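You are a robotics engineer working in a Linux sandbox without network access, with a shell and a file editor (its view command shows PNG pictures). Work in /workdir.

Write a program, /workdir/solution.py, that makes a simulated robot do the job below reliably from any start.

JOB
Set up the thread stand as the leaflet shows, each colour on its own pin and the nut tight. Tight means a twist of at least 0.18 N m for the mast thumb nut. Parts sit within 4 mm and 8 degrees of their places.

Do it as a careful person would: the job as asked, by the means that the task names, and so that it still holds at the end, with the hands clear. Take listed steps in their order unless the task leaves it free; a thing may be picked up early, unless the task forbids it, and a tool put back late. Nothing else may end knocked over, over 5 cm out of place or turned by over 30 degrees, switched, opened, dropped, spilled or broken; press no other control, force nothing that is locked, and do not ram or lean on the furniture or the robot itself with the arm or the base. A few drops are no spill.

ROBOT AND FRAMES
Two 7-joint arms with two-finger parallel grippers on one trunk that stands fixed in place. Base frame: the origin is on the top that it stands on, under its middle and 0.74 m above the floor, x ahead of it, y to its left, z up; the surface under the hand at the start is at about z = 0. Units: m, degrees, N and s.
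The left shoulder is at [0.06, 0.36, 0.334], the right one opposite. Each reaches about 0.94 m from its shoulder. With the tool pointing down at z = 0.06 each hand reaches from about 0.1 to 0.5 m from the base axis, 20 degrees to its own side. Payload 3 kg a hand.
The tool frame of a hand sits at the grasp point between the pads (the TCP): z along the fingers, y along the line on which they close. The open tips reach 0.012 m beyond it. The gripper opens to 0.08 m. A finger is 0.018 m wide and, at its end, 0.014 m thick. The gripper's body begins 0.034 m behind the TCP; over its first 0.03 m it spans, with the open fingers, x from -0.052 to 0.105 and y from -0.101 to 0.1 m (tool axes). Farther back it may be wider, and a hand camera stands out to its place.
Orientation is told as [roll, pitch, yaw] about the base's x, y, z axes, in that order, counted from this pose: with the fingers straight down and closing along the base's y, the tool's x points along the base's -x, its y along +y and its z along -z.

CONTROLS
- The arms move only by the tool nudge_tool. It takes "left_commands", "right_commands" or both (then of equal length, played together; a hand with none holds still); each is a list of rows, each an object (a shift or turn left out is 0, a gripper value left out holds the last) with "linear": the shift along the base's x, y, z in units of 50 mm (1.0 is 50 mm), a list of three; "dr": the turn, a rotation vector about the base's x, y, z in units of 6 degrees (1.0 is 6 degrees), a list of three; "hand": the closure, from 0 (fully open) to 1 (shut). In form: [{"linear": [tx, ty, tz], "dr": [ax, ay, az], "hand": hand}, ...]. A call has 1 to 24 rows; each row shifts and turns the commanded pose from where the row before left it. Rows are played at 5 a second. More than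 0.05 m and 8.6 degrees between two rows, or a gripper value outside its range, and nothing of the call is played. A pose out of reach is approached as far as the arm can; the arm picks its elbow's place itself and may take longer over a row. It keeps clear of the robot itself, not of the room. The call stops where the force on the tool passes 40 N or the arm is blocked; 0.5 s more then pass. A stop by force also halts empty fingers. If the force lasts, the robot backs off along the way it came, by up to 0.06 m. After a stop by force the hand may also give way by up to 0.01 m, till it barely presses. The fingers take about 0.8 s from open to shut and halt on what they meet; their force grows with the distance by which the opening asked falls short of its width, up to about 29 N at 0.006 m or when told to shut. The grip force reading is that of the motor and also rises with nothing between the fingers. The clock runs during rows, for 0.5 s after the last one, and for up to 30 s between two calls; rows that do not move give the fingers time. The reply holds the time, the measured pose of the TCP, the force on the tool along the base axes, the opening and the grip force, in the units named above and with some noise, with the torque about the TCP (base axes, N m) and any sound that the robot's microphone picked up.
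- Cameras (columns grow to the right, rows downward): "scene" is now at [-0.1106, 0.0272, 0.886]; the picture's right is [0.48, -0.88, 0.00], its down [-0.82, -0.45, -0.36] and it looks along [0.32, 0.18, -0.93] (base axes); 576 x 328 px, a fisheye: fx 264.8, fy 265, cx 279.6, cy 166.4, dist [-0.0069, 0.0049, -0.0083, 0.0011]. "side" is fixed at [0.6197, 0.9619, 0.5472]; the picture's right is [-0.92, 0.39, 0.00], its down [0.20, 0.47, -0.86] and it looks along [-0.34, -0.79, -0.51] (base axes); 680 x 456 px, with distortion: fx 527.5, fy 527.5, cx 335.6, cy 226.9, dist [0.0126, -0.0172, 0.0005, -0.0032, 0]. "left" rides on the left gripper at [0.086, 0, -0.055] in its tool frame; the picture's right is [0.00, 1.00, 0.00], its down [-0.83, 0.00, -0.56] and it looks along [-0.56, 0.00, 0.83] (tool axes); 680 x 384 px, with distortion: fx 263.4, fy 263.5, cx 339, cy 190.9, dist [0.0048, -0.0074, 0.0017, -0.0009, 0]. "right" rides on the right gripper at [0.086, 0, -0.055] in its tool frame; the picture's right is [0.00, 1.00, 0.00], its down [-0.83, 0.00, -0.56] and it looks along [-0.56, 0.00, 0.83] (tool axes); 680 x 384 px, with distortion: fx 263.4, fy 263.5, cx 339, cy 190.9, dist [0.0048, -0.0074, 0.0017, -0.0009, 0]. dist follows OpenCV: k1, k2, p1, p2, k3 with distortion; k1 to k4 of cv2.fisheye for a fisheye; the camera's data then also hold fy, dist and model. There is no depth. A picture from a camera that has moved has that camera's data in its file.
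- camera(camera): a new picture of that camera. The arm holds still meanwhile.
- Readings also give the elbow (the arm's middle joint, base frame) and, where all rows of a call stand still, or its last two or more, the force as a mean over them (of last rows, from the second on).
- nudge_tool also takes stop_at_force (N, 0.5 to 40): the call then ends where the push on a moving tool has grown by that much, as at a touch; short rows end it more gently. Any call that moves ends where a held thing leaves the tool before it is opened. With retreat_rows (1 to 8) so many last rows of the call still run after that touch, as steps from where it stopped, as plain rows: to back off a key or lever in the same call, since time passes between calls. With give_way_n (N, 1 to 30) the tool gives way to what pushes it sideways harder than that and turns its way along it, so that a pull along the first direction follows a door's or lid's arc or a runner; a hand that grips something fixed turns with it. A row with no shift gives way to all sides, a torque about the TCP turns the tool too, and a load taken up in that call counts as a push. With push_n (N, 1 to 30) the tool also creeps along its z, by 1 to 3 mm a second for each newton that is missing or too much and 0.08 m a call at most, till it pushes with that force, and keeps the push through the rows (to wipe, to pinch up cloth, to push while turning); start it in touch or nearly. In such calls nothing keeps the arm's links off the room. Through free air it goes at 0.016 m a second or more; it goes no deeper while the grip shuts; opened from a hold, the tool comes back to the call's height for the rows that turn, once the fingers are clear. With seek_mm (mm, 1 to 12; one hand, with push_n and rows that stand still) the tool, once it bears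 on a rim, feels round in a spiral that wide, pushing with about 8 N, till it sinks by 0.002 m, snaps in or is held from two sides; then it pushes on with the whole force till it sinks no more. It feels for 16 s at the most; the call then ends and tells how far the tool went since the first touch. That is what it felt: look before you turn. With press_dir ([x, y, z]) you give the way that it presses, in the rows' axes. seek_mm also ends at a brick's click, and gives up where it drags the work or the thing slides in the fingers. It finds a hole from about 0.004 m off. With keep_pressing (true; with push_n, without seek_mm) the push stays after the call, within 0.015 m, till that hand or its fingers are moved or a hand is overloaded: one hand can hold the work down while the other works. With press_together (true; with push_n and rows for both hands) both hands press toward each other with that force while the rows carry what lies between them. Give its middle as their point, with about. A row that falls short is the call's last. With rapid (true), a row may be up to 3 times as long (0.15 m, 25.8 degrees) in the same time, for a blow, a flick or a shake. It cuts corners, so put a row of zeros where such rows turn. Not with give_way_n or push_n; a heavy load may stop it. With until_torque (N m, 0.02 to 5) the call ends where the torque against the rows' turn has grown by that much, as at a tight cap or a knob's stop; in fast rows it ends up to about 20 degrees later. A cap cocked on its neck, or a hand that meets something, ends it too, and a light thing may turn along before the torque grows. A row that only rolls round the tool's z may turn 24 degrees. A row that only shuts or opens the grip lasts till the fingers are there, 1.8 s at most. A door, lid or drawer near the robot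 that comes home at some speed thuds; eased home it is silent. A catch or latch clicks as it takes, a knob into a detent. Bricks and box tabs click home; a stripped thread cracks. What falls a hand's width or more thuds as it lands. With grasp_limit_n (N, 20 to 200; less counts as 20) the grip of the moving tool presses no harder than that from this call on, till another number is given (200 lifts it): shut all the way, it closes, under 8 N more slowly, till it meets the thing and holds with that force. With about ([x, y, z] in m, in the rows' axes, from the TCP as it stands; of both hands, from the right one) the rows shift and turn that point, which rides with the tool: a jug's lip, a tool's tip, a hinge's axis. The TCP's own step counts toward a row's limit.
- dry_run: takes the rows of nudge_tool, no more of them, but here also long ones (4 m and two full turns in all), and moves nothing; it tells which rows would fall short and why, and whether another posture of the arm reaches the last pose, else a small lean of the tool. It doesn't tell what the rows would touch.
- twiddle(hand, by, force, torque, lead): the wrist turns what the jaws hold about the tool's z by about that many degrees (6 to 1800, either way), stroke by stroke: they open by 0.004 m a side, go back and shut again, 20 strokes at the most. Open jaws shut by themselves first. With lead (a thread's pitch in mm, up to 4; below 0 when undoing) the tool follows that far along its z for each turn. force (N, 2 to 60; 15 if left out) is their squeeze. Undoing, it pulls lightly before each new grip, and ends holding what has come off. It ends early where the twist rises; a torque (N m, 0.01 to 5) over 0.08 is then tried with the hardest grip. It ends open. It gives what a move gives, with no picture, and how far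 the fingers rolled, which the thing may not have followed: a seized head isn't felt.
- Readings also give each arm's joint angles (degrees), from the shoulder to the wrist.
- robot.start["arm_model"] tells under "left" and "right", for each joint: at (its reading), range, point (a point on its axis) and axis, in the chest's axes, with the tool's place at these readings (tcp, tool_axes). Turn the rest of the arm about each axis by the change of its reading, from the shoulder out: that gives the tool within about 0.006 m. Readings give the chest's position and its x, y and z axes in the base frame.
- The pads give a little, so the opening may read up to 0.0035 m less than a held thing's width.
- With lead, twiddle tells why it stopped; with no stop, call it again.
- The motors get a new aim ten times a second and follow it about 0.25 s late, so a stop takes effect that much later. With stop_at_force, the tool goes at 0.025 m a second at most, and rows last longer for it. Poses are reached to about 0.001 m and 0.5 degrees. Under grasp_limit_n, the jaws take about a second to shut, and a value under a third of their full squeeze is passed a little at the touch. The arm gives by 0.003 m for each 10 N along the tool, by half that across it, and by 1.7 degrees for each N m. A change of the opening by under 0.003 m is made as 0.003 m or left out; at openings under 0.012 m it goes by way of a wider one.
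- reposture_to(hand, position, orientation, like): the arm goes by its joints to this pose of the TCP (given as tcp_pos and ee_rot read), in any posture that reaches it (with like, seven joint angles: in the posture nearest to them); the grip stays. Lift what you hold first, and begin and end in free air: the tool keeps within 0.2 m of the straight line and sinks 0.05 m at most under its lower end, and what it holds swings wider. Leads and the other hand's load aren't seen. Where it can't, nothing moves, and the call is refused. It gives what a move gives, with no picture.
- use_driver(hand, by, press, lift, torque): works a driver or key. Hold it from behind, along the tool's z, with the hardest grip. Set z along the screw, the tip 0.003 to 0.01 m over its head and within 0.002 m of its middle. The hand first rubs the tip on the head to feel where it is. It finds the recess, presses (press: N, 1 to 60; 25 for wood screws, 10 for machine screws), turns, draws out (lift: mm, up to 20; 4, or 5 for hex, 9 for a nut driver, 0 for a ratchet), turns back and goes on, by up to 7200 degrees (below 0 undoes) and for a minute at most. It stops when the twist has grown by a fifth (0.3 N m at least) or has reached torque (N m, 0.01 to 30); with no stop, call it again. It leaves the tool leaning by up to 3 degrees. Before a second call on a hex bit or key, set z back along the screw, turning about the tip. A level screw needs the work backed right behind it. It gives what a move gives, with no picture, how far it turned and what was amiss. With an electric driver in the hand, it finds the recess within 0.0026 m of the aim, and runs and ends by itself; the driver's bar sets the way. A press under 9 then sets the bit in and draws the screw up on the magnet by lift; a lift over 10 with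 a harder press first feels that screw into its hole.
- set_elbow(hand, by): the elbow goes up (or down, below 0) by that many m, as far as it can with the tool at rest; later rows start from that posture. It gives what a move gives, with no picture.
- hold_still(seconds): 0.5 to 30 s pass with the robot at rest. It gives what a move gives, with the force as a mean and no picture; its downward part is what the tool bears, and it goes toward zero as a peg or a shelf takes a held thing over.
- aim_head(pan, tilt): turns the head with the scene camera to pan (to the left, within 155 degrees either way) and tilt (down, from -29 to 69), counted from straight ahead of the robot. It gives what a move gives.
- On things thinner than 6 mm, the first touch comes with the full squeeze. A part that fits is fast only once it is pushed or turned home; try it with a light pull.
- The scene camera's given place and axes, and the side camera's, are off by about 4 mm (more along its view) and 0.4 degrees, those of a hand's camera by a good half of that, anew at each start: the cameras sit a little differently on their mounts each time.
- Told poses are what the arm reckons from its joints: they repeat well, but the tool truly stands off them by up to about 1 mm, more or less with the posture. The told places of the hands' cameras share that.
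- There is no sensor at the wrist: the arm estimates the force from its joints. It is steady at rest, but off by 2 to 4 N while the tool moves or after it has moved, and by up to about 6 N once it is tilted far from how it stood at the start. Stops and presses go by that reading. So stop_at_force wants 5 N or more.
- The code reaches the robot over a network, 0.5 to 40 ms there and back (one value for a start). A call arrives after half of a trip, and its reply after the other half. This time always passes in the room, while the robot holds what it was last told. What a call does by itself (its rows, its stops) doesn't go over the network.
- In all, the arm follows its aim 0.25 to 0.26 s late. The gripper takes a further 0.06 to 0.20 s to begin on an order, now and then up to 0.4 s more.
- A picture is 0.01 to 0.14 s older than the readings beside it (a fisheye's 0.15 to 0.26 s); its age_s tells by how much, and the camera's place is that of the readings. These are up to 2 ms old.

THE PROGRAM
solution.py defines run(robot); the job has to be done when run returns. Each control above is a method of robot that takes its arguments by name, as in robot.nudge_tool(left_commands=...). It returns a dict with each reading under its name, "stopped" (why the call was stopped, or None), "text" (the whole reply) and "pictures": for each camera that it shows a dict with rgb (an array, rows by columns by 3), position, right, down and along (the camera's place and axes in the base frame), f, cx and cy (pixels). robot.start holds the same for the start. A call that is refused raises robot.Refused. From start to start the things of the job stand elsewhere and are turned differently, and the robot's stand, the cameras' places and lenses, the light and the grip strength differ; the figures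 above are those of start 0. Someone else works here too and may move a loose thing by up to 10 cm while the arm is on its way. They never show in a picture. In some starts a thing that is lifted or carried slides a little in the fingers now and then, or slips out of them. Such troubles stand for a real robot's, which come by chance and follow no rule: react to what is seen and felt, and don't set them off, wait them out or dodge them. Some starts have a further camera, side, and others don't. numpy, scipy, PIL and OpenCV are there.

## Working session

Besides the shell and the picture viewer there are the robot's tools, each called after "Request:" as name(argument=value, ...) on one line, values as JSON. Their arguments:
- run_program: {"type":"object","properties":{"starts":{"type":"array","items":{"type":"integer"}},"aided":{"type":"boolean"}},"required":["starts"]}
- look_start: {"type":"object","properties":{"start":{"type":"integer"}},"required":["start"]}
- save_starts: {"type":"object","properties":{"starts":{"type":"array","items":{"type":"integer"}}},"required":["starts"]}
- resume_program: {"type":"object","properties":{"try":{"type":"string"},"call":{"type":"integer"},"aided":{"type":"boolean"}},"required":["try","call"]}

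Start 0 reads:
time_s: 0.0
left_tcp_pos: [0.4224, 0.3163, 0.3404]
left_ee_rot: [0.0, 0.0, 0.1]
left_ft_force: [0.0, 0.0, 0.0]
left_wrist_torque: [0.0, 0.0, 0.0]
left_finger_gap: 0.08
left_grasp_force: 0.0
left_joint angles: [5.9, -33.1, 0.9, 149.4, 0.5, 63.8, 6.6]
left_elbow: [-0.043, 0.3689, 0.6439]
right_tcp_pos: [0.5674, -0.1022, 0.2851]
right_ee_rot: [0.0, 0.0, -0.1]
right_ft_force: [0.0, 0.0, 0.0]
right_wrist_torque: [0.0, 0.0, 0.0]
right_finger_gap: 0.08
right_grasp_force: 0.0
right_joint angles: [22.2, 6.4, 4.8, 117.7, -0.6, 55.9, 27.4]
right_elbow: [0.166, -0.3089, 0.6389]
chest position: [0.0, -0.0, 0.3338]
chest axes: [[1.0, 0.0, 0.0], [0.0, 1.0, 0.0], [0.0, 0.0, 1.0]]
head pan, tilt: [28.9, 68.8]
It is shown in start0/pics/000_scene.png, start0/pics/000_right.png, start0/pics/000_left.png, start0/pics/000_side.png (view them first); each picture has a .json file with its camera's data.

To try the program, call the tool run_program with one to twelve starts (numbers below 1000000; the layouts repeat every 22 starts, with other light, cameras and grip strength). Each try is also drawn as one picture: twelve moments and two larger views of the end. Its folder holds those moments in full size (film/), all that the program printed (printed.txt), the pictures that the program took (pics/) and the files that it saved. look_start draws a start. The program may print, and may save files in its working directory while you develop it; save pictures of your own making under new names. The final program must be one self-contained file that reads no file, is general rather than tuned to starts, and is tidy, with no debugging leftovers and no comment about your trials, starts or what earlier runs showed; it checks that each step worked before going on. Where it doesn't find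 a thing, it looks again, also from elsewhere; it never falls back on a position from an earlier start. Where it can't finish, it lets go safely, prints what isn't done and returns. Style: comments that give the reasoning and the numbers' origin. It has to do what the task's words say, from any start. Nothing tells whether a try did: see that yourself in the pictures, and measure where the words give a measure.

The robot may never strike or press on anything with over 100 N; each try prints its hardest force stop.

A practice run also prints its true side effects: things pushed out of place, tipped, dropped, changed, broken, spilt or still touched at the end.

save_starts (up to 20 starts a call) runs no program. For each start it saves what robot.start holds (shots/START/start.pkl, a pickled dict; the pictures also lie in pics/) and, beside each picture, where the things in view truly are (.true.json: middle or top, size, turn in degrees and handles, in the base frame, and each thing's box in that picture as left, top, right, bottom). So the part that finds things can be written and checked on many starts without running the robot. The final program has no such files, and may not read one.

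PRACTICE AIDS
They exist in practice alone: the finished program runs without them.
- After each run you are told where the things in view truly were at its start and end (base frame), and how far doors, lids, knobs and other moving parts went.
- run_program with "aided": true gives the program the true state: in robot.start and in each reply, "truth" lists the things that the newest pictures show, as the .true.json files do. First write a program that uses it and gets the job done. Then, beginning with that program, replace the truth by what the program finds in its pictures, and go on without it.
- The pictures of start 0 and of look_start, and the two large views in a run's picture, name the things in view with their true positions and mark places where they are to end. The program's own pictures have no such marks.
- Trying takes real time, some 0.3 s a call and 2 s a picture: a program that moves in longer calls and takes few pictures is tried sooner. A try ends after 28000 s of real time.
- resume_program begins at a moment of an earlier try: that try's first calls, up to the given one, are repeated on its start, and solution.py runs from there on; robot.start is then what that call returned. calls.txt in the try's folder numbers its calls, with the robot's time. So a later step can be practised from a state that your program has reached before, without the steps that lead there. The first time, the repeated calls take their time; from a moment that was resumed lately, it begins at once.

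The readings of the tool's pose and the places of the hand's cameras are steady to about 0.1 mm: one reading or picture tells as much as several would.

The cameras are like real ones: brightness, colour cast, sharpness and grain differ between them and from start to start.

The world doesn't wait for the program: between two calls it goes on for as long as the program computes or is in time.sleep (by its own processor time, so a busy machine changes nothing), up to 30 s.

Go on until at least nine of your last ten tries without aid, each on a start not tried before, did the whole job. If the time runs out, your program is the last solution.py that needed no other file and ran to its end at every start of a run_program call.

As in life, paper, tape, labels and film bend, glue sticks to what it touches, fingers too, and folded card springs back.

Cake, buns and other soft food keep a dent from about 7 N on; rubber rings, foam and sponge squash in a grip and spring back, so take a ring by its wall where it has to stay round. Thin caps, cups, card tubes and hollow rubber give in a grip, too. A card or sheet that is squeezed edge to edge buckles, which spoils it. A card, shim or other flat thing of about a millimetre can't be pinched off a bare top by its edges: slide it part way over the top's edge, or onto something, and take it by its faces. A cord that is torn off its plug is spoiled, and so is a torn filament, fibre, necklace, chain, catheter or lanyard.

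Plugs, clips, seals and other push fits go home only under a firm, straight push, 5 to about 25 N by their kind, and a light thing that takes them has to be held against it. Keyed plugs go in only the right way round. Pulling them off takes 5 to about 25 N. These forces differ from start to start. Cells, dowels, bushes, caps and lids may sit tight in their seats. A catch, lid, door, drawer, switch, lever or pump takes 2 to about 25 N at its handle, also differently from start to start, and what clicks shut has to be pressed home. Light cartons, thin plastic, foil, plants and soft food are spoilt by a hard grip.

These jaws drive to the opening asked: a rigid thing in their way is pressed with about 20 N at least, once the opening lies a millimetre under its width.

```bash
cd /workdir; ls -laR . | head -60; for f in start0/pics/*.json; do echo $f; cat $f; echo; done; nproc; free -g; python3 -V; pip list 2>/dev/null | head -60
```

```text
.:
total 16
drwxr-xr-x  4 agent agent 4096 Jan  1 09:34 .
drwxr-xr-x 22 root  root  4096 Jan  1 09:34 ..
drwxr-xr-x  2 agent agent 4096 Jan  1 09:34 pics
drwxr-xr-x  3 agent agent 4096 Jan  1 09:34 start0

./pics:
total 8
drwxr-xr-x 2 agent agent 4096 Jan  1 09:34 .
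drwxr-xr-x 4 agent agent 4096 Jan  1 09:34 ..

./start0:
total 12
drwxr-xr-x 3 agent agent 4096 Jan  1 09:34 .
drwxr-xr-x 4 agent agent 4096 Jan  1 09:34 ..
drwxr-xr-x 2 agent agent 4096 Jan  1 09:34 pics

./start0/pics:
total 1484
drwxr-xr-x 2 agent agent   4096 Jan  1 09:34 .
drwxr-xr-x 3 agent agent   4096 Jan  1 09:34 ..
-rw-r--r-- 1 agent agent    273 Jan  1  1970 000_left.json
-rw-r--r-- 1 agent agent 345270 Jan  1  1970 000_left.png
-rw-r--r-- 1 agent agent    276 Jan  1  1970 000_right.json
-rw-r--r-- 1 agent agent 348317 Jan  1  1970 000_right.png
-rw-r--r-- 1 agent agent    273 Jan  1  1970 000_scene.json
-rw-r--r-- 1 agent agent 287561 Jan  1  1970 000_scene.png
-rw-r--r-- 1 agent agent    276 Jan  1  1970 000_side.json
-rw-r--r-- 1 agent agent 499904 Jan  1  1970 000_side.png
start0/pics/000_left.json
{"position": [0.3362, 0.3166, 0.3959], "right": [-0.0009, 1.0, -0.0005], "down": [0.8272, 0.0011, 0.562], "along": [0.562, 0.0001, -0.8272], "f": 263.4, "cx": 339.0, "cy": 190.9, "fy": 263.5, "dist": [0.0048, -0.0074, 0.0017, -0.0009, 0], "model": "radial", "age_s": 0.113}
start0/pics/000_right.json
{"position": [0.4824, -0.1017, 0.3394], "right": [0.0021, 1.0, -0.001], "down": [0.8268, -0.0013, 0.5626], "along": [0.5626, -0.0021, -0.8268], "f": 263.4, "cx": 339.0, "cy": 190.9, "fy": 263.5, "dist": [0.0048, -0.0074, 0.0017, -0.0009, 0], "model": "radial", "age_s": 0.088}
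start0/pics/000_scene.json
{"position": [-0.1106, 0.0272, 0.886], "right": [0.4831, -0.8755, 0.0], "down": [-0.816, -0.4503, -0.3624], "along": [0.3173, 0.1751, -0.932], "f": 264.8, "cx": 279.6, "cy": 166.4, "fy": 265.0, "dist": [-0.0069, 0.0049, -0.0083, 0.0011], "model": "fisheye", "age_s": 0.178}
start0/pics/000_side.json
{"position": [0.6197, 0.9619, 0.5472], "right": [-0.9207, 0.3902, 0.0], "down": [0.1983, 0.4679, -0.8613], "along": [-0.3361, -0.793, -0.5082], "f": 527.5, "cx": 335.6, "cy": 226.9, "fy": 527.5, "dist": [0.0126, -0.0172, 0.0005, -0.0032, 0], "model": "radial", "age_s": 0.082}
2
               total        used        free      shared  buff/cache   available
Mem:               3           0           3           0           0           3
Swap:              0           0           0
Python 3.13.15
```

View /workdir/start0/pics/000_scene.png

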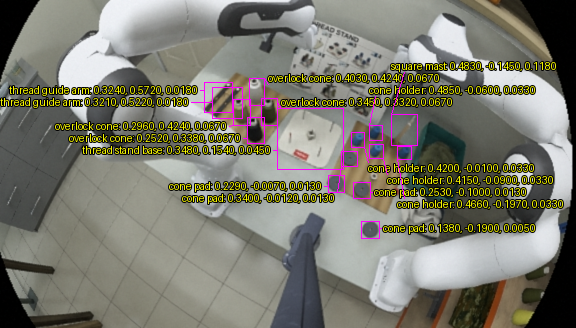

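View /workdir/start0/pics/000_right.png

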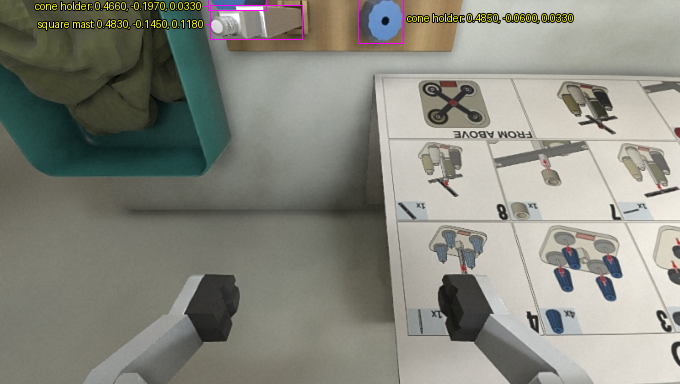

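View /workdir/start0/pics/000_left.png

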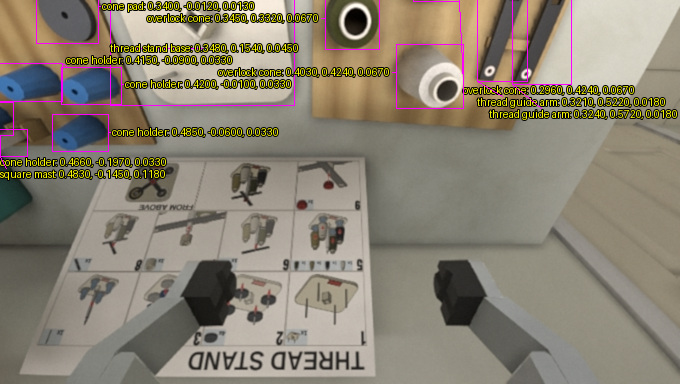

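View /workdir/start0/pics/000_side.png

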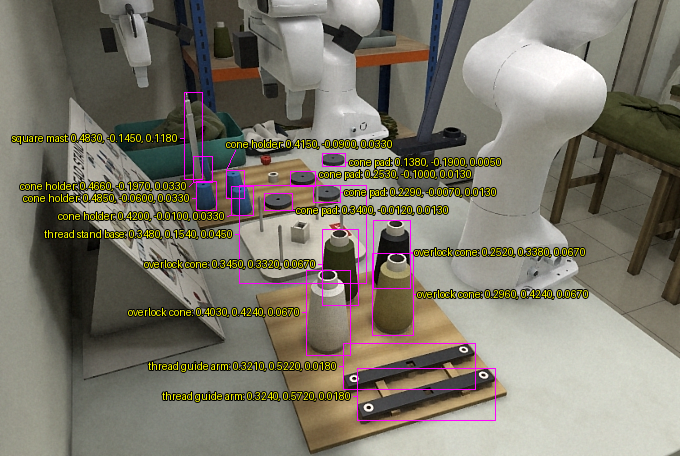

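Request:
save_starts(starts=[0,1,2,3,4,5,6,7,8,9,10,11,12,13,14,15,16,17,18,19])

```text
shots/0: start.pkl, pics/000_scene.true.json, pics/000_right.true.json, pics/000_left.true.json, pics/000_side.true.json
shots/1: start.pkl, pics/000_scene.true.json, pics/000_right.true.json, pics/000_left.true.json, pics/000_side.true.json
shots/2: start.pkl, pics/000_scene.true.json, pics/000_right.true.json, pics/000_left.true.json, pics/000_side.true.json
shots/3: start.pkl, pics/000_scene.true.json, pics/000_right.true.json, pics/000_left.true.json, pics/000_side.true.json
shots/4: start.pkl, pics/000_scene.true.json, pics/000_right.true.json, pics/000_left.true.json, pics/000_side.true.json
shots/5: start.pkl, pics/000_scene.true.json, pics/000_right.true.json, pics/000_left.true.json, pics/000_side.true.json
shots/6: start.pkl, pics/000_scene.true.json, pics/000_right.true.json, pics/000_left.true.json, pics/000_side.true.json
shots/7: start.pkl, pics/000_scene.true.json, pics/000_right.true.json, pics/000_left.true.json, pics/000_side.true.json
shots/8: start.pkl, pics/000_scene.true.json, pics/000_right.true.json, pics/000_left.true.json, pics/000_side.true.json
shots/9: start.pkl, pics/000_scene.true.json, pics/000_right.true.json, pics/000_left.true.json, pics/000_side.true.json
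shots/10: start.pkl, pics/000_scene.true.json, pics/000_right.true.json, pics/000_left.true.json, pics/000_side.true.json
shots/11: start.pkl, pics/000_scene.true.json, pics/000_right.true.json, pics/000_left.true.json, pics/000_side.true.json
shots/12: start.pkl, pics/000_scene.true.json, pics/000_right.true.json, pics/000_left.true.json, pics/000_side.true.json
shots/13: start.pkl, pics/000_scene.true.json, pics/000_right.true.json, pics/000_left.true.json, pics/000_side.true.json
shots/14: start.pkl, pics/000_scene.true.json, pics/000_right.true.json, pics/000_left.true.json, pics/000_side.true.json
shots/15: start.pkl, pics/000_scene.true.json, pics/000_right.true.json, pics/000_left.true.json, pics/000_side.true.json
shots/16: start.pkl, pics/000_scene.true.json, pics/000_right.true.json, pics/000_left.true.json, pics/000_side.true.json
shots/17: start.pkl, pics/000_scene.true.json, pics/000_right.true.json, pics/000_left.true.json, pics/000_side.true.json
shots/18: start.pkl, pics/000_scene.true.json, pics/000_right.true.json, pics/000_left.true.json, pics/000_side.true.json
shots/19: start.pkl, pics/000_scene.true.json, pics/000_right.true.json, pics/000_left.true.json, pics/000_side.true.json
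```

```bash
cd /workdir; ls -R shots | head -40; python3 -c "import cv2, scipy, numpy, PIL; print(cv2.__version__, scipy.__version__, numpy.__version__, PIL.__version__)"; python3 -c "import matplotlib; print(matplotlib.__version__)"; python3 -c "import sklearn"; python3 -c "import torch"
```

```text
shots:
0
1
10
11
12
13
14
15
16
17
18
19
2
3
4
5
6
7
8
9

shots/0:
pics
start.pkl

shots/0/pics:
000_left.json
000_left.png
000_left.true.json
000_right.json
000_right.png
000_right.true.json
000_scene.json
000_scene.png
000_scene.true.json
000_side.json
000_side.png
000_side.true.json

4.12.0 1.16.1 2.3.5 12.3.0Traceback (most recent call last):
  File "<string>", line 1, in <module>
    import matplotlib; print(matplotlib.__version__)
    ^^^^^^^^^^^^^^^^^
ModuleNotFoundError: No module named 'matplotlib'
Traceback (most recent call last):
  File "<string>", line 1, in <module>
    import sklearn
ModuleNotFoundError: No module named 'sklearn'
Traceback (most recent call last):
  File "<string>", line 1, in <module>
    import torch
ModuleNotFoundError: No module named 'torch'
```

```bash
cd /workdir; python3 -c "
import json,pickle
d=pickle.load(open('shots/0/start.pkl','rb'))
for k,v in d.items():
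    if k=='pictures':
        for c,p in v.items(): print(c,{kk:(vv if kk!='rgb' else vv.shape) for kk,vv in p.items()})
    else: print(k,':',v)
print(open('shots/0/pics/000_side.true.json').read())
print(open('shots/0/pics/000_scene.true.json').read())
"
python3 -c "
import cv2,numpy as np
ims=[cv2.imread(f'shots/{i}/pics/000_scene.png') for i in range(20)]
print([im.shape for im in ims])
for k in range(2):
  a=[cv2.resize(im,(576,328)) for im in ims[k*10:k*10+10]]+[np.zeros((328,576,3),np.uint8)]*2
  cv2.imwrite(f'pics/scenes{k}.png',np.vstack([np.hstack(a[r*3:r*3+3]) for r in range(4)]))
"; ls shots/*/pics/*side.png
```

```text
stopped : None
text : time_s: 0.0
left_tcp_pos: [0.4224, 0.3163, 0.3404]
left_ee_rot: [0.0, 0.0, 0.1]
left_ft_force: [0.0, 0.0, 0.0]
left_wrist_torque: [0.0, 0.0, 0.0]
left_finger_gap: 0.08
left_grasp_force: 0.0
left_joint angles: [5.9, -33.1, 0.9, 149.4, 0.5, 63.8, 6.6]
left_elbow: [-0.043, 0.3689, 0.6439]
right_tcp_pos: [0.5674, -0.1022, 0.2851]
right_ee_rot: [0.0, 0.0, -0.1]
right_ft_force: [0.0, 0.0, 0.0]
right_wrist_torque: [0.0, 0.0, 0.0]
right_finger_gap: 0.08
right_grasp_force: 0.0
right_joint angles: [22.2, 6.4, 4.8, 117.7, -0.6, 55.9, 27.4]
right_elbow: [0.166, -0.3089, 0.6389]
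chest position: [0.0, -0.0, 0.3338]
chest axes: [[1.0, 0.0, 0.0], [0.0, 1.0, 0.0], [0.0, 0.0, 1.0]]
head pan, tilt: [28.9, 68.8]
time_s : 0.0
left_tcp_pos : [0.4224, 0.3163, 0.3404]
left_ee_rot : [0.0, 0.0, 0.1]
left_ft_force : [0.0, 0.0, 0.0]
left_wrist_torque : [0.0, 0.0, 0.0]
left_finger_gap : 0.08
left_grasp_force : 0.0
left_joint angles : [5.9, -33.1, 0.9, 149.4, 0.5, 63.8, 6.6]
left_elbow : [-0.043, 0.3689, 0.6439]
right_tcp_pos : [0.5674, -0.1022, 0.2851]
right_ee_rot : [0.0, 0.0, -0.1]
right_ft_force : [0.0, 0.0, 0.0]
right_wrist_torque : [0.0, 0.0, 0.0]
right_finger_gap : 0.08
right_grasp_force : 0.0
right_joint angles : [22.2, 6.4, 4.8, 117.7, -0.6, 55.9, 27.4]
right_elbow : [0.166, -0.3089, 0.6389]
chest position : [0.0, -0.0, 0.3338]
chest axes : [[1.0, 0.0, 0.0], [0.0, 1.0, 0.0], [0.0, 0.0, 1.0]]
head pan, tilt : [28.9, 68.8]
scene {'position': array([-0.1106,  0.0272,  0.886 ]), 'right': array([ 0.4831, -0.8755,  0.    ]), 'down': array([-0.816 , -0.4503, -0.3624]), 'along': array([ 0.3173,  0.1751, -0.932 ]), 'f': 264.8, 'cx': 279.6, 'cy': 166.4, 'fy': 265.0, 'dist': array([-0.0069,  0.0049, -0.0083,  0.0011]), 'model': 'fisheye', 'age_s': 0.178, 'rgb': (328, 576, 3)}
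right {'position': array([ 0.4824, -0.1017,  0.3394]), 'right': array([ 0.0021,  1.    , -0.001 ]), 'down': array([ 0.8268, -0.0013,  0.5626]), 'along': array([ 0.5626, -0.0021, -0.8268]), 'f': 263.4, 'cx': 339.0, 'cy': 190.9, 'fy': 263.5, 'dist': array([ 0.0048, -0.0074,  0.0017, -0.0009,  0.    ]), 'model': 'radial', 'age_s': 0.088, 'rgb': (384, 680, 3)}
left {'position': array([0.3362, 0.3166, 0.3959]), 'right': array([-9.e-04,  1.e+00, -5.e-04]), 'down': array([0.8272, 0.0011, 0.562 ]), 'along': array([ 5.620e-01,  1.000e-04, -8.272e-01]), 'f': 263.4, 'cx': 339.0, 'cy': 190.9, 'fy': 263.5, 'dist': array([ 0.0048, -0.0074,  0.0017, -0.0009,  0.    ]), 'model': 'radial', 'age_s': 0.113, 'rgb': (384, 680, 3)}
side {'position': array([0.6197, 0.9619, 0.5472]), 'right': array([-0.9207,  0.3902,  0.    ]), 'down': array([ 0.1983,  0.4679, -0.8613]), 'along': array([-0.3361, -0.793 , -0.5082]), 'f': 527.5, 'cx': 335.6, 'cy': 226.9, 'fy': 527.5, 'dist': array([ 0.0126, -0.0172,  0.0005, -0.0032,  0.    ]), 'model': 'radial', 'age_s': 0.082, 'rgb': (456, 680, 3)}
arm_model : {'left': {'at': [5.92, -33.15, 0.92, 149.44, 0.51, 63.76, 6.58], 'range': [[-164.0, 164.0], [-99.0, 99.0], [-164.0, 164.0], [6.0, 174.0], [-164.0, 164.0], [-33.0, 179.0], [-209.0, 119.0]], 'point': [[0.06, 0.36, 0.0], [0.06, 0.36, 0.0], [-0.1119, 0.3778, 0.2646], [-0.0433, 0.3694, 0.3097], [0.335, 0.3259, 0.2136], [0.335, 0.3259, 0.2136], [0.4224, 0.316, 0.1065]], 'axis': [[0.0, 0.0, -1.0], [0.1032, 0.9947, 0.0], [0.5439, -0.0564, -0.8373], [0.1165, 0.9932, 0.0087], [-0.8908, 0.1006, 0.443], [0.1126, 0.9936, 0.0008], [0.0008, -0.0009, 1.0]], 'slides': [False, False, False, False, False, False, False], 'tcp': [0.4223, 0.3161, 0.0065], 'tool_axes': [[-1.0, -0.002, 0.0008], [-0.002, 1.0, 0.0009], [-0.0008, 0.0009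, -1.0]]}, 'right': {'at': [22.2, 6.38, 4.84, 117.74, -0.61, 55.91, 27.41], 'range': [[-164.0, 164.0], [-99.0, 99.0], [-164.0, 164.0], [6.0, 174.0], [-164.0, 164.0], [-33.0, 179.0], [-209.0, 119.0]], 'point': [[0.06, -0.36, 0.0], [0.06, -0.36, 0.0], [0.0925, -0.3467, 0.3141], [0.1655, -0.3094, 0.3049], [0.4894, -0.1428, 0.158], [0.4894, -0.1428, 0.158], [0.5675, -0.1023, 0.051]], 'axis': [[0.0, 0.0, 1.0], [-0.3779, 0.9259, 0.0], [0.1029, 0.042, 0.9938], [-0.4541, 0.8909, 0.0094], [0.7354, 0.3807, -0.5606], [-0.4594, 0.8882, 0.0005], [-0.0004, 0.0004, -1.0]], 'slides': [False, False, False, False, False, False, False], 'tcp': [0.5675, -0.1023, -0.049], 'tool_axes': [[-1.0, 0.0011, 0.0004], [0.0011, 1.0, 0.0004], [-0.0004, 0.0004, -1.0]]}}
{"time_s": 0.0, "things": [{"name": "thread stand base", "centre": [0.348, 0.154, 0.045], "size": [0.2, 0.2, 0.09], "yaw": -89.0, "tilt": 0, "foot_top_z": [0.0, 0.09], "box": [239, 185, 366, 283]}, {"name": "cone pad", "centre": [0.229, -0.007, 0.013], "size": [0.058, 0.058, 0.01], "yaw": 28.0, "tilt": 0, "foot_top_z": [0.008, 0.018], "box": [313, 185, 340, 202]}, {"name": "cone holder", "centre": [0.42, -0.01, 0.033], "size": [0.043, 0.043, 0.05], "yaw": -90.0, "tilt": 0, "foot_top_z": [0.008, 0.058], "box": [231, 186, 253, 215]}, {"name": "overlock cone", "centre": [0.345, 0.332, 0.067], "size": [0.062, 0.062, 0.118], "yaw": -94.0, "tilt": 0, "foot_top_z": [0.008, 0.126], "box": [322, 229, 358, 305]}, {"name": "cone pad", "centre": [0.253, -0.1, 0.013], "size": [0.058, 0.058, 0.01], "yaw": -90.0, "tilt": 0, "foot_top_z": [0.008, 0.018], "box": [290, 171, 315, 186]}, {"name": "cone holder", "centre": [0.415, -0.09, 0.033], "size": [0.043, 0.043, 0.05], "yaw": -90.0, "tilt": 0, "foot_top_z": [0.008, 0.058], "box": [226, 170, 244, 198]},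 {"name": "overlock cone", "centre": [0.296, 0.424, 0.067], "size": [0.062, 0.062, 0.118], "yaw": 9.0, "tilt": 0, "foot_top_z": [0.008, 0.126], "box": [372, 253, 413, 335]}, {"name": "cone pad", "centre": [0.138, -0.19, 0.005], "size": [0.058, 0.058, 0.01], "yaw": -128.0, "tilt": 0, "foot_top_z": [0.0, 0.01], "box": [322, 153, 345, 166]}, {"name": "cone holder", "centre": [0.466, -0.197, 0.033], "size": [0.043, 0.043, 0.05], "yaw": -143.0, "tilt": 0, "foot_top_z": [0.008, 0.058], "box": [193, 156, 212, 182]}, {"name": "overlock cone", "centre": [0.252, 0.338, 0.067], "size": [0.062, 0.062, 0.118], "yaw": -94.0, "tilt": 0, "foot_top_z": [0.008, 0.126], "box": [373, 220, 410, 288]}, {"name": "cone pad", "centre": [0.34, -0.012, 0.013], "size": [0.058, 0.058, 0.01], "yaw": -90.0, "tilt": 0, "foot_top_z": [0.008, 0.018], "box": [264, 193, 292, 210]}, {"name": "cone holder", "centre": [0.485, -0.06, 0.033], "size": [0.043, 0.043, 0.05], "yaw": -90.0, "tilt": 0, "foot_top_z": [0.008, 0.058], "box": [196, 181, 216, 210]}, {"name": "overlock cone", "centre": [0.403, 0.424, 0.067], "size": [0.062, 0.062, 0.118], "yaw": -72.0, "tilt": 0, "foot_top_z": [0.008, 0.126], "box": [306, 270, 350, 355]}, {"name": "square mast", "centre": [0.483, -0.145, 0.118], "size": [0.014, 0.014, 0.22], "yaw": -90.0, "tilt": 0, "foot_top_z": [0.008, 0.229], "box": [184, 92, 202, 179]}, {"name": "thread guide arm", "centre": [0.321, 0.522, 0.018], "size": [0.188, 0.02, 0.006], "yaw": -4.0, "tilt": 0, "foot_top_z": [0.015, 0.021], "box": [343, 343, 475, 389]}, {"name": "thread guide arm", "centre": [0.324, 0.572, 0.018], "size": [0.188, 0.02, 0.006], "yaw": -4.0, "tilt": 0, "foot_top_z": [0.015, 0.021], "box": [357, 368, 495, 420]}]}
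{"time_s": 0.0, "things": [{"name": "thread stand base", "centre": [0.348, 0.154, 0.045], "size": [0.2, 0.2, 0.09], "yaw": -89.0, "tilt": 0, "foot_top_z": [0.0, 0.09], "box": [277, 108, 343, 169]}, {"name": "cone pad", "centre": [0.229, -0.007, 0.013], "size": [0.058, 0.058, 0.01], "yaw": 28.0, "tilt": 0, "foot_top_z": [0.008, 0.018], "box": [328, 175, 344, 192]}, {"name": "cone holder", "centre": [0.42, -0.01, 0.033], "size": [0.043, 0.043, 0.05], "yaw": -90.0, "tilt": 0, "foot_top_z": [0.008, 0.058], "box": [351, 132, 364, 147]}, {"name": "overlock cone", "centre": [0.345, 0.332, 0.067], "size": [0.062, 0.062, 0.118], "yaw": -94.0, "tilt": 0, "foot_top_z": [0.008, 0.126], "box": [261, 98, 277, 125]}, {"name": "cone pad", "centre": [0.253, -0.1, 0.013], "size": [0.058, 0.058, 0.01], "yaw": -90.0, "tilt": 0, "foot_top_z": [0.008, 0.018], "box": [353, 182, 370, 198]}, {"name": "cone holder", "centre": [0.415, -0.09, 0.033], "size": [0.043, 0.043, 0.05], "yaw": -90.0, "tilt": 0, "foot_top_z": [0.008, 0.058], "box": [369, 144, 383, 158]}, {"name": "overlock cone", "centre": [0.296, 0.424, 0.067], "size": [0.062, 0.062, 0.118], "yaw": 9.0, "tilt": 0, "foot_top_z": [0.008, 0.126], "box": [233, 99, 250, 125]}, {"name": "cone pad", "centre": [0.138, -0.19, 0.005], "size": [0.058, 0.058, 0.01], "yaw": -128.0, "tilt": 0, "foot_top_z": [0.0, 0.01], "box": [361, 221, 379, 238]}, {"name": "cone holder", "centre": [0.466, -0.197, 0.033], "size": [0.043, 0.043, 0.05], "yaw": -143.0, "tilt": 0, "foot_top_z": [0.008, 0.058], "box": [397, 146, 411, 159]}, {"name": "overlock cone", "centre": [0.252, 0.338, 0.067], "size": [0.062, 0.062, 0.118], "yaw": -94.0, "tilt": 0, "foot_top_z": [0.008, 0.126], "box": [247, 117, 264, 143]}, {"name": "cone pad", "centre": [0.34, -0.012, 0.013], "size":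 [0.058, 0.058, 0.01], "yaw": -90.0, "tilt": 0, "foot_top_z": [0.008, 0.018], "box": [341, 151, 357, 166]}, {"name": "cone holder", "centre": [0.485, -0.06, 0.033], "size": [0.043, 0.043, 0.05], "yaw": -90.0, "tilt": 0, "foot_top_z": [0.008, 0.058], "box": [369, 125, 382, 140]}, {"name": "overlock cone", "centre": [0.403, 0.424, 0.067], "size": [0.062, 0.062, 0.118], "yaw": -72.0, "tilt": 0, "foot_top_z": [0.008, 0.126], "box": [249, 78, 264, 105]}, {"name": "square mast", "centre": [0.483, -0.145, 0.118], "size": [0.014, 0.014, 0.22], "yaw": -90.0, "tilt": 0, "foot_top_z": [0.008, 0.229], "box": [391, 114, 417, 145]}, {"name": "thread guide arm", "centre": [0.321, 0.522, 0.018], "size": [0.188, 0.02, 0.006], "yaw": -4.0, "tilt": 0, "foot_top_z": [0.015, 0.021], "box": [212, 87, 242, 118]}, {"name": "thread guide arm", "centre": [0.324, 0.572, 0.018], "size": [0.188, 0.02, 0.006], "yaw": -4.0, "tilt": 0, "foot_top_z": [0.015, 0.021], "box": [204, 82, 232, 112]}]}
[(328, 576, 3), (328, 576, 3), (328, 576, 3), (328, 576, 3), (328, 576, 3), (328, 576, 3), (328, 576, 3), (328, 576, 3), (328, 576, 3), (328, 576, 3), (328, 576, 3), (328, 576, 3), (328, 576, 3), (328, 576, 3), (328, 576, 3), (328, 576, 3), (328, 576, 3), (328, 576, 3), (328, 576, 3), (328, 576, 3)]
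shots/0/pics/000_side.png
shots/1/pics/000_side.png
shots/10/pics/000_side.png
shots/11/pics/000_side.png
shots/12/pics/000_side.png
shots/13/pics/000_side.png
shots/14/pics/000_side.png
shots/15/pics/000_side.png
shots/16/pics/000_side.png
shots/17/pics/000_side.png
shots/18/pics/000_side.png
shots/19/pics/000_side.png
shots/2/pics/000_side.png
shots/3/pics/000_side.png
shots/4/pics/000_side.png
shots/5/pics/000_side.png
shots/6/pics/000_side.png
shots/7/pics/000_side.png
shots/8/pics/000_side.png
shots/9/pics/000_side.png
```

View /workdir/pics/scenes0.png

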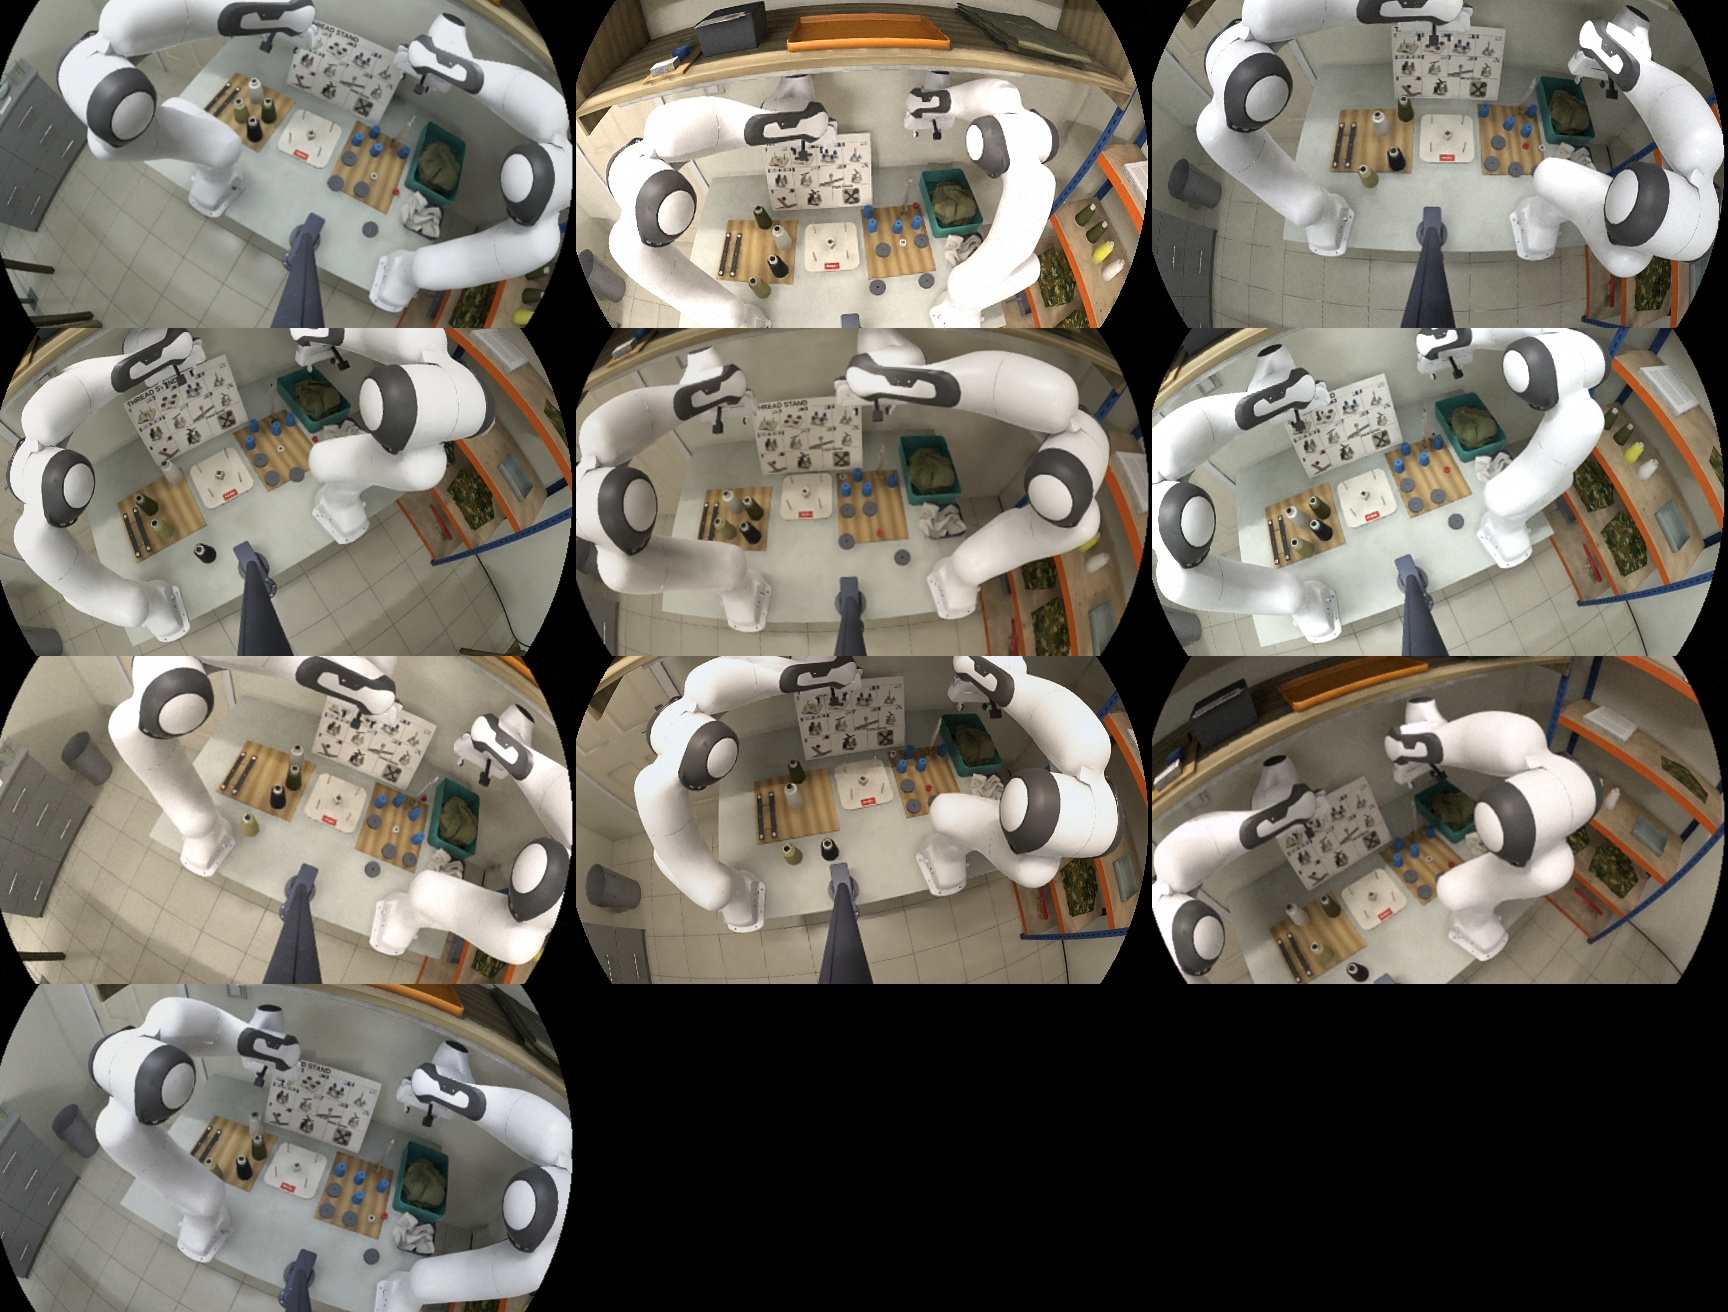

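View /workdir/pics/scenes1.png

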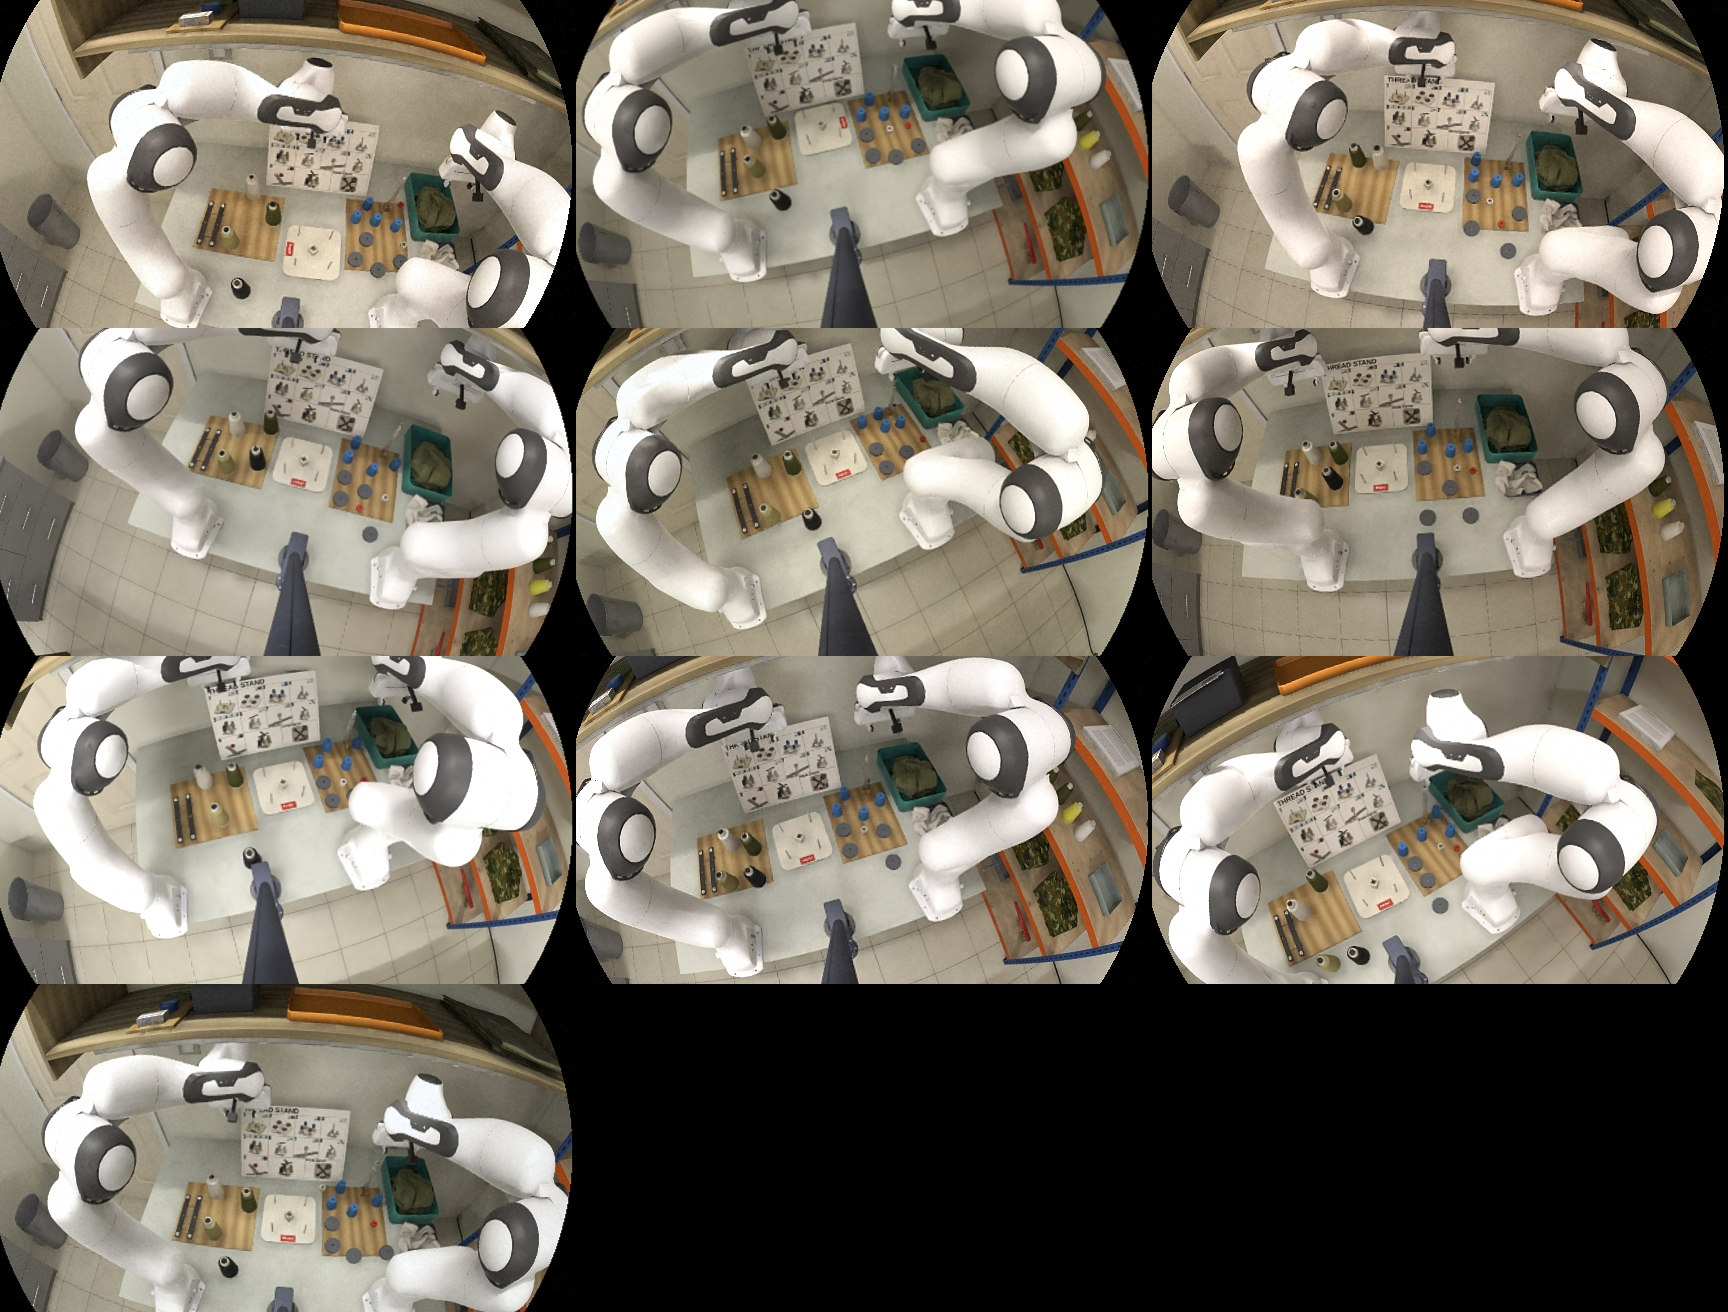

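Request:
save_starts(starts=[20,21,22,23,24,25,26,27,28,29,30,31,32,33,34,35,36,37,38,39])

```text
shots/20: start.pkl, pics/000_scene.true.json, pics/000_right.true.json, pics/000_left.true.json, pics/000_side.true.json
shots/21: start.pkl, pics/000_scene.true.json, pics/000_right.true.json, pics/000_left.true.json, pics/000_side.true.json
shots/22: start.pkl, pics/000_scene.true.json, pics/000_right.true.json, pics/000_left.true.json, pics/000_side.true.json
shots/23: start.pkl, pics/000_scene.true.json, pics/000_right.true.json, pics/000_left.true.json, pics/000_side.true.json
shots/24: start.pkl, pics/000_scene.true.json, pics/000_right.true.json, pics/000_left.true.json, pics/000_side.true.json
shots/25: start.pkl, pics/000_scene.true.json, pics/000_right.true.json, pics/000_left.true.json, pics/000_side.true.json
shots/26: start.pkl, pics/000_scene.true.json, pics/000_right.true.json, pics/000_left.true.json, pics/000_side.true.json
shots/27: start.pkl, pics/000_scene.true.json, pics/000_right.true.json, pics/000_left.true.json, pics/000_side.true.json
shots/28: start.pkl, pics/000_scene.true.json, pics/000_right.true.json, pics/000_left.true.json, pics/000_side.true.json
shots/29: start.pkl, pics/000_scene.true.json, pics/000_right.true.json, pics/000_left.true.json, pics/000_side.true.json
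shots/30: start.pkl, pics/000_scene.true.json, pics/000_right.true.json, pics/000_left.true.json, pics/000_side.true.json
shots/31: start.pkl, pics/000_scene.true.json, pics/000_right.true.json, pics/000_left.true.json, pics/000_side.true.json
shots/32: start.pkl, pics/000_scene.true.json, pics/000_right.true.json, pics/000_left.true.json, pics/000_side.true.json
shots/33: start.pkl, pics/000_scene.true.json, pics/000_right.true.json, pics/000_left.true.json, pics/000_side.true.json
shots/34: start.pkl, pics/000_scene.true.json, pics/000_right.true.json, pics/000_left.true.json, pics/000_side.true.json
shots/35: start.pkl, pics/000_scene.true.json, pics/000_right.true.json, pics/000_left.true.json, pics/000_side.true.json
shots/36: start.pkl, pics/000_scene.true.json, pics/000_right.true.json, pics/000_left.true.json, pics/000_side.true.json
shots/37: start.pkl, pics/000_scene.true.json, pics/000_right.true.json, pics/000_left.true.json, pics/000_side.true.json
shots/38: start.pkl, pics/000_scene.true.json, pics/000_right.true.json, pics/000_left.true.json, pics/000_side.true.json
shots/39: start.pkl, pics/000_scene.true.json, pics/000_right.true.json, pics/000_left.true.json, pics/000_side.true.json
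```

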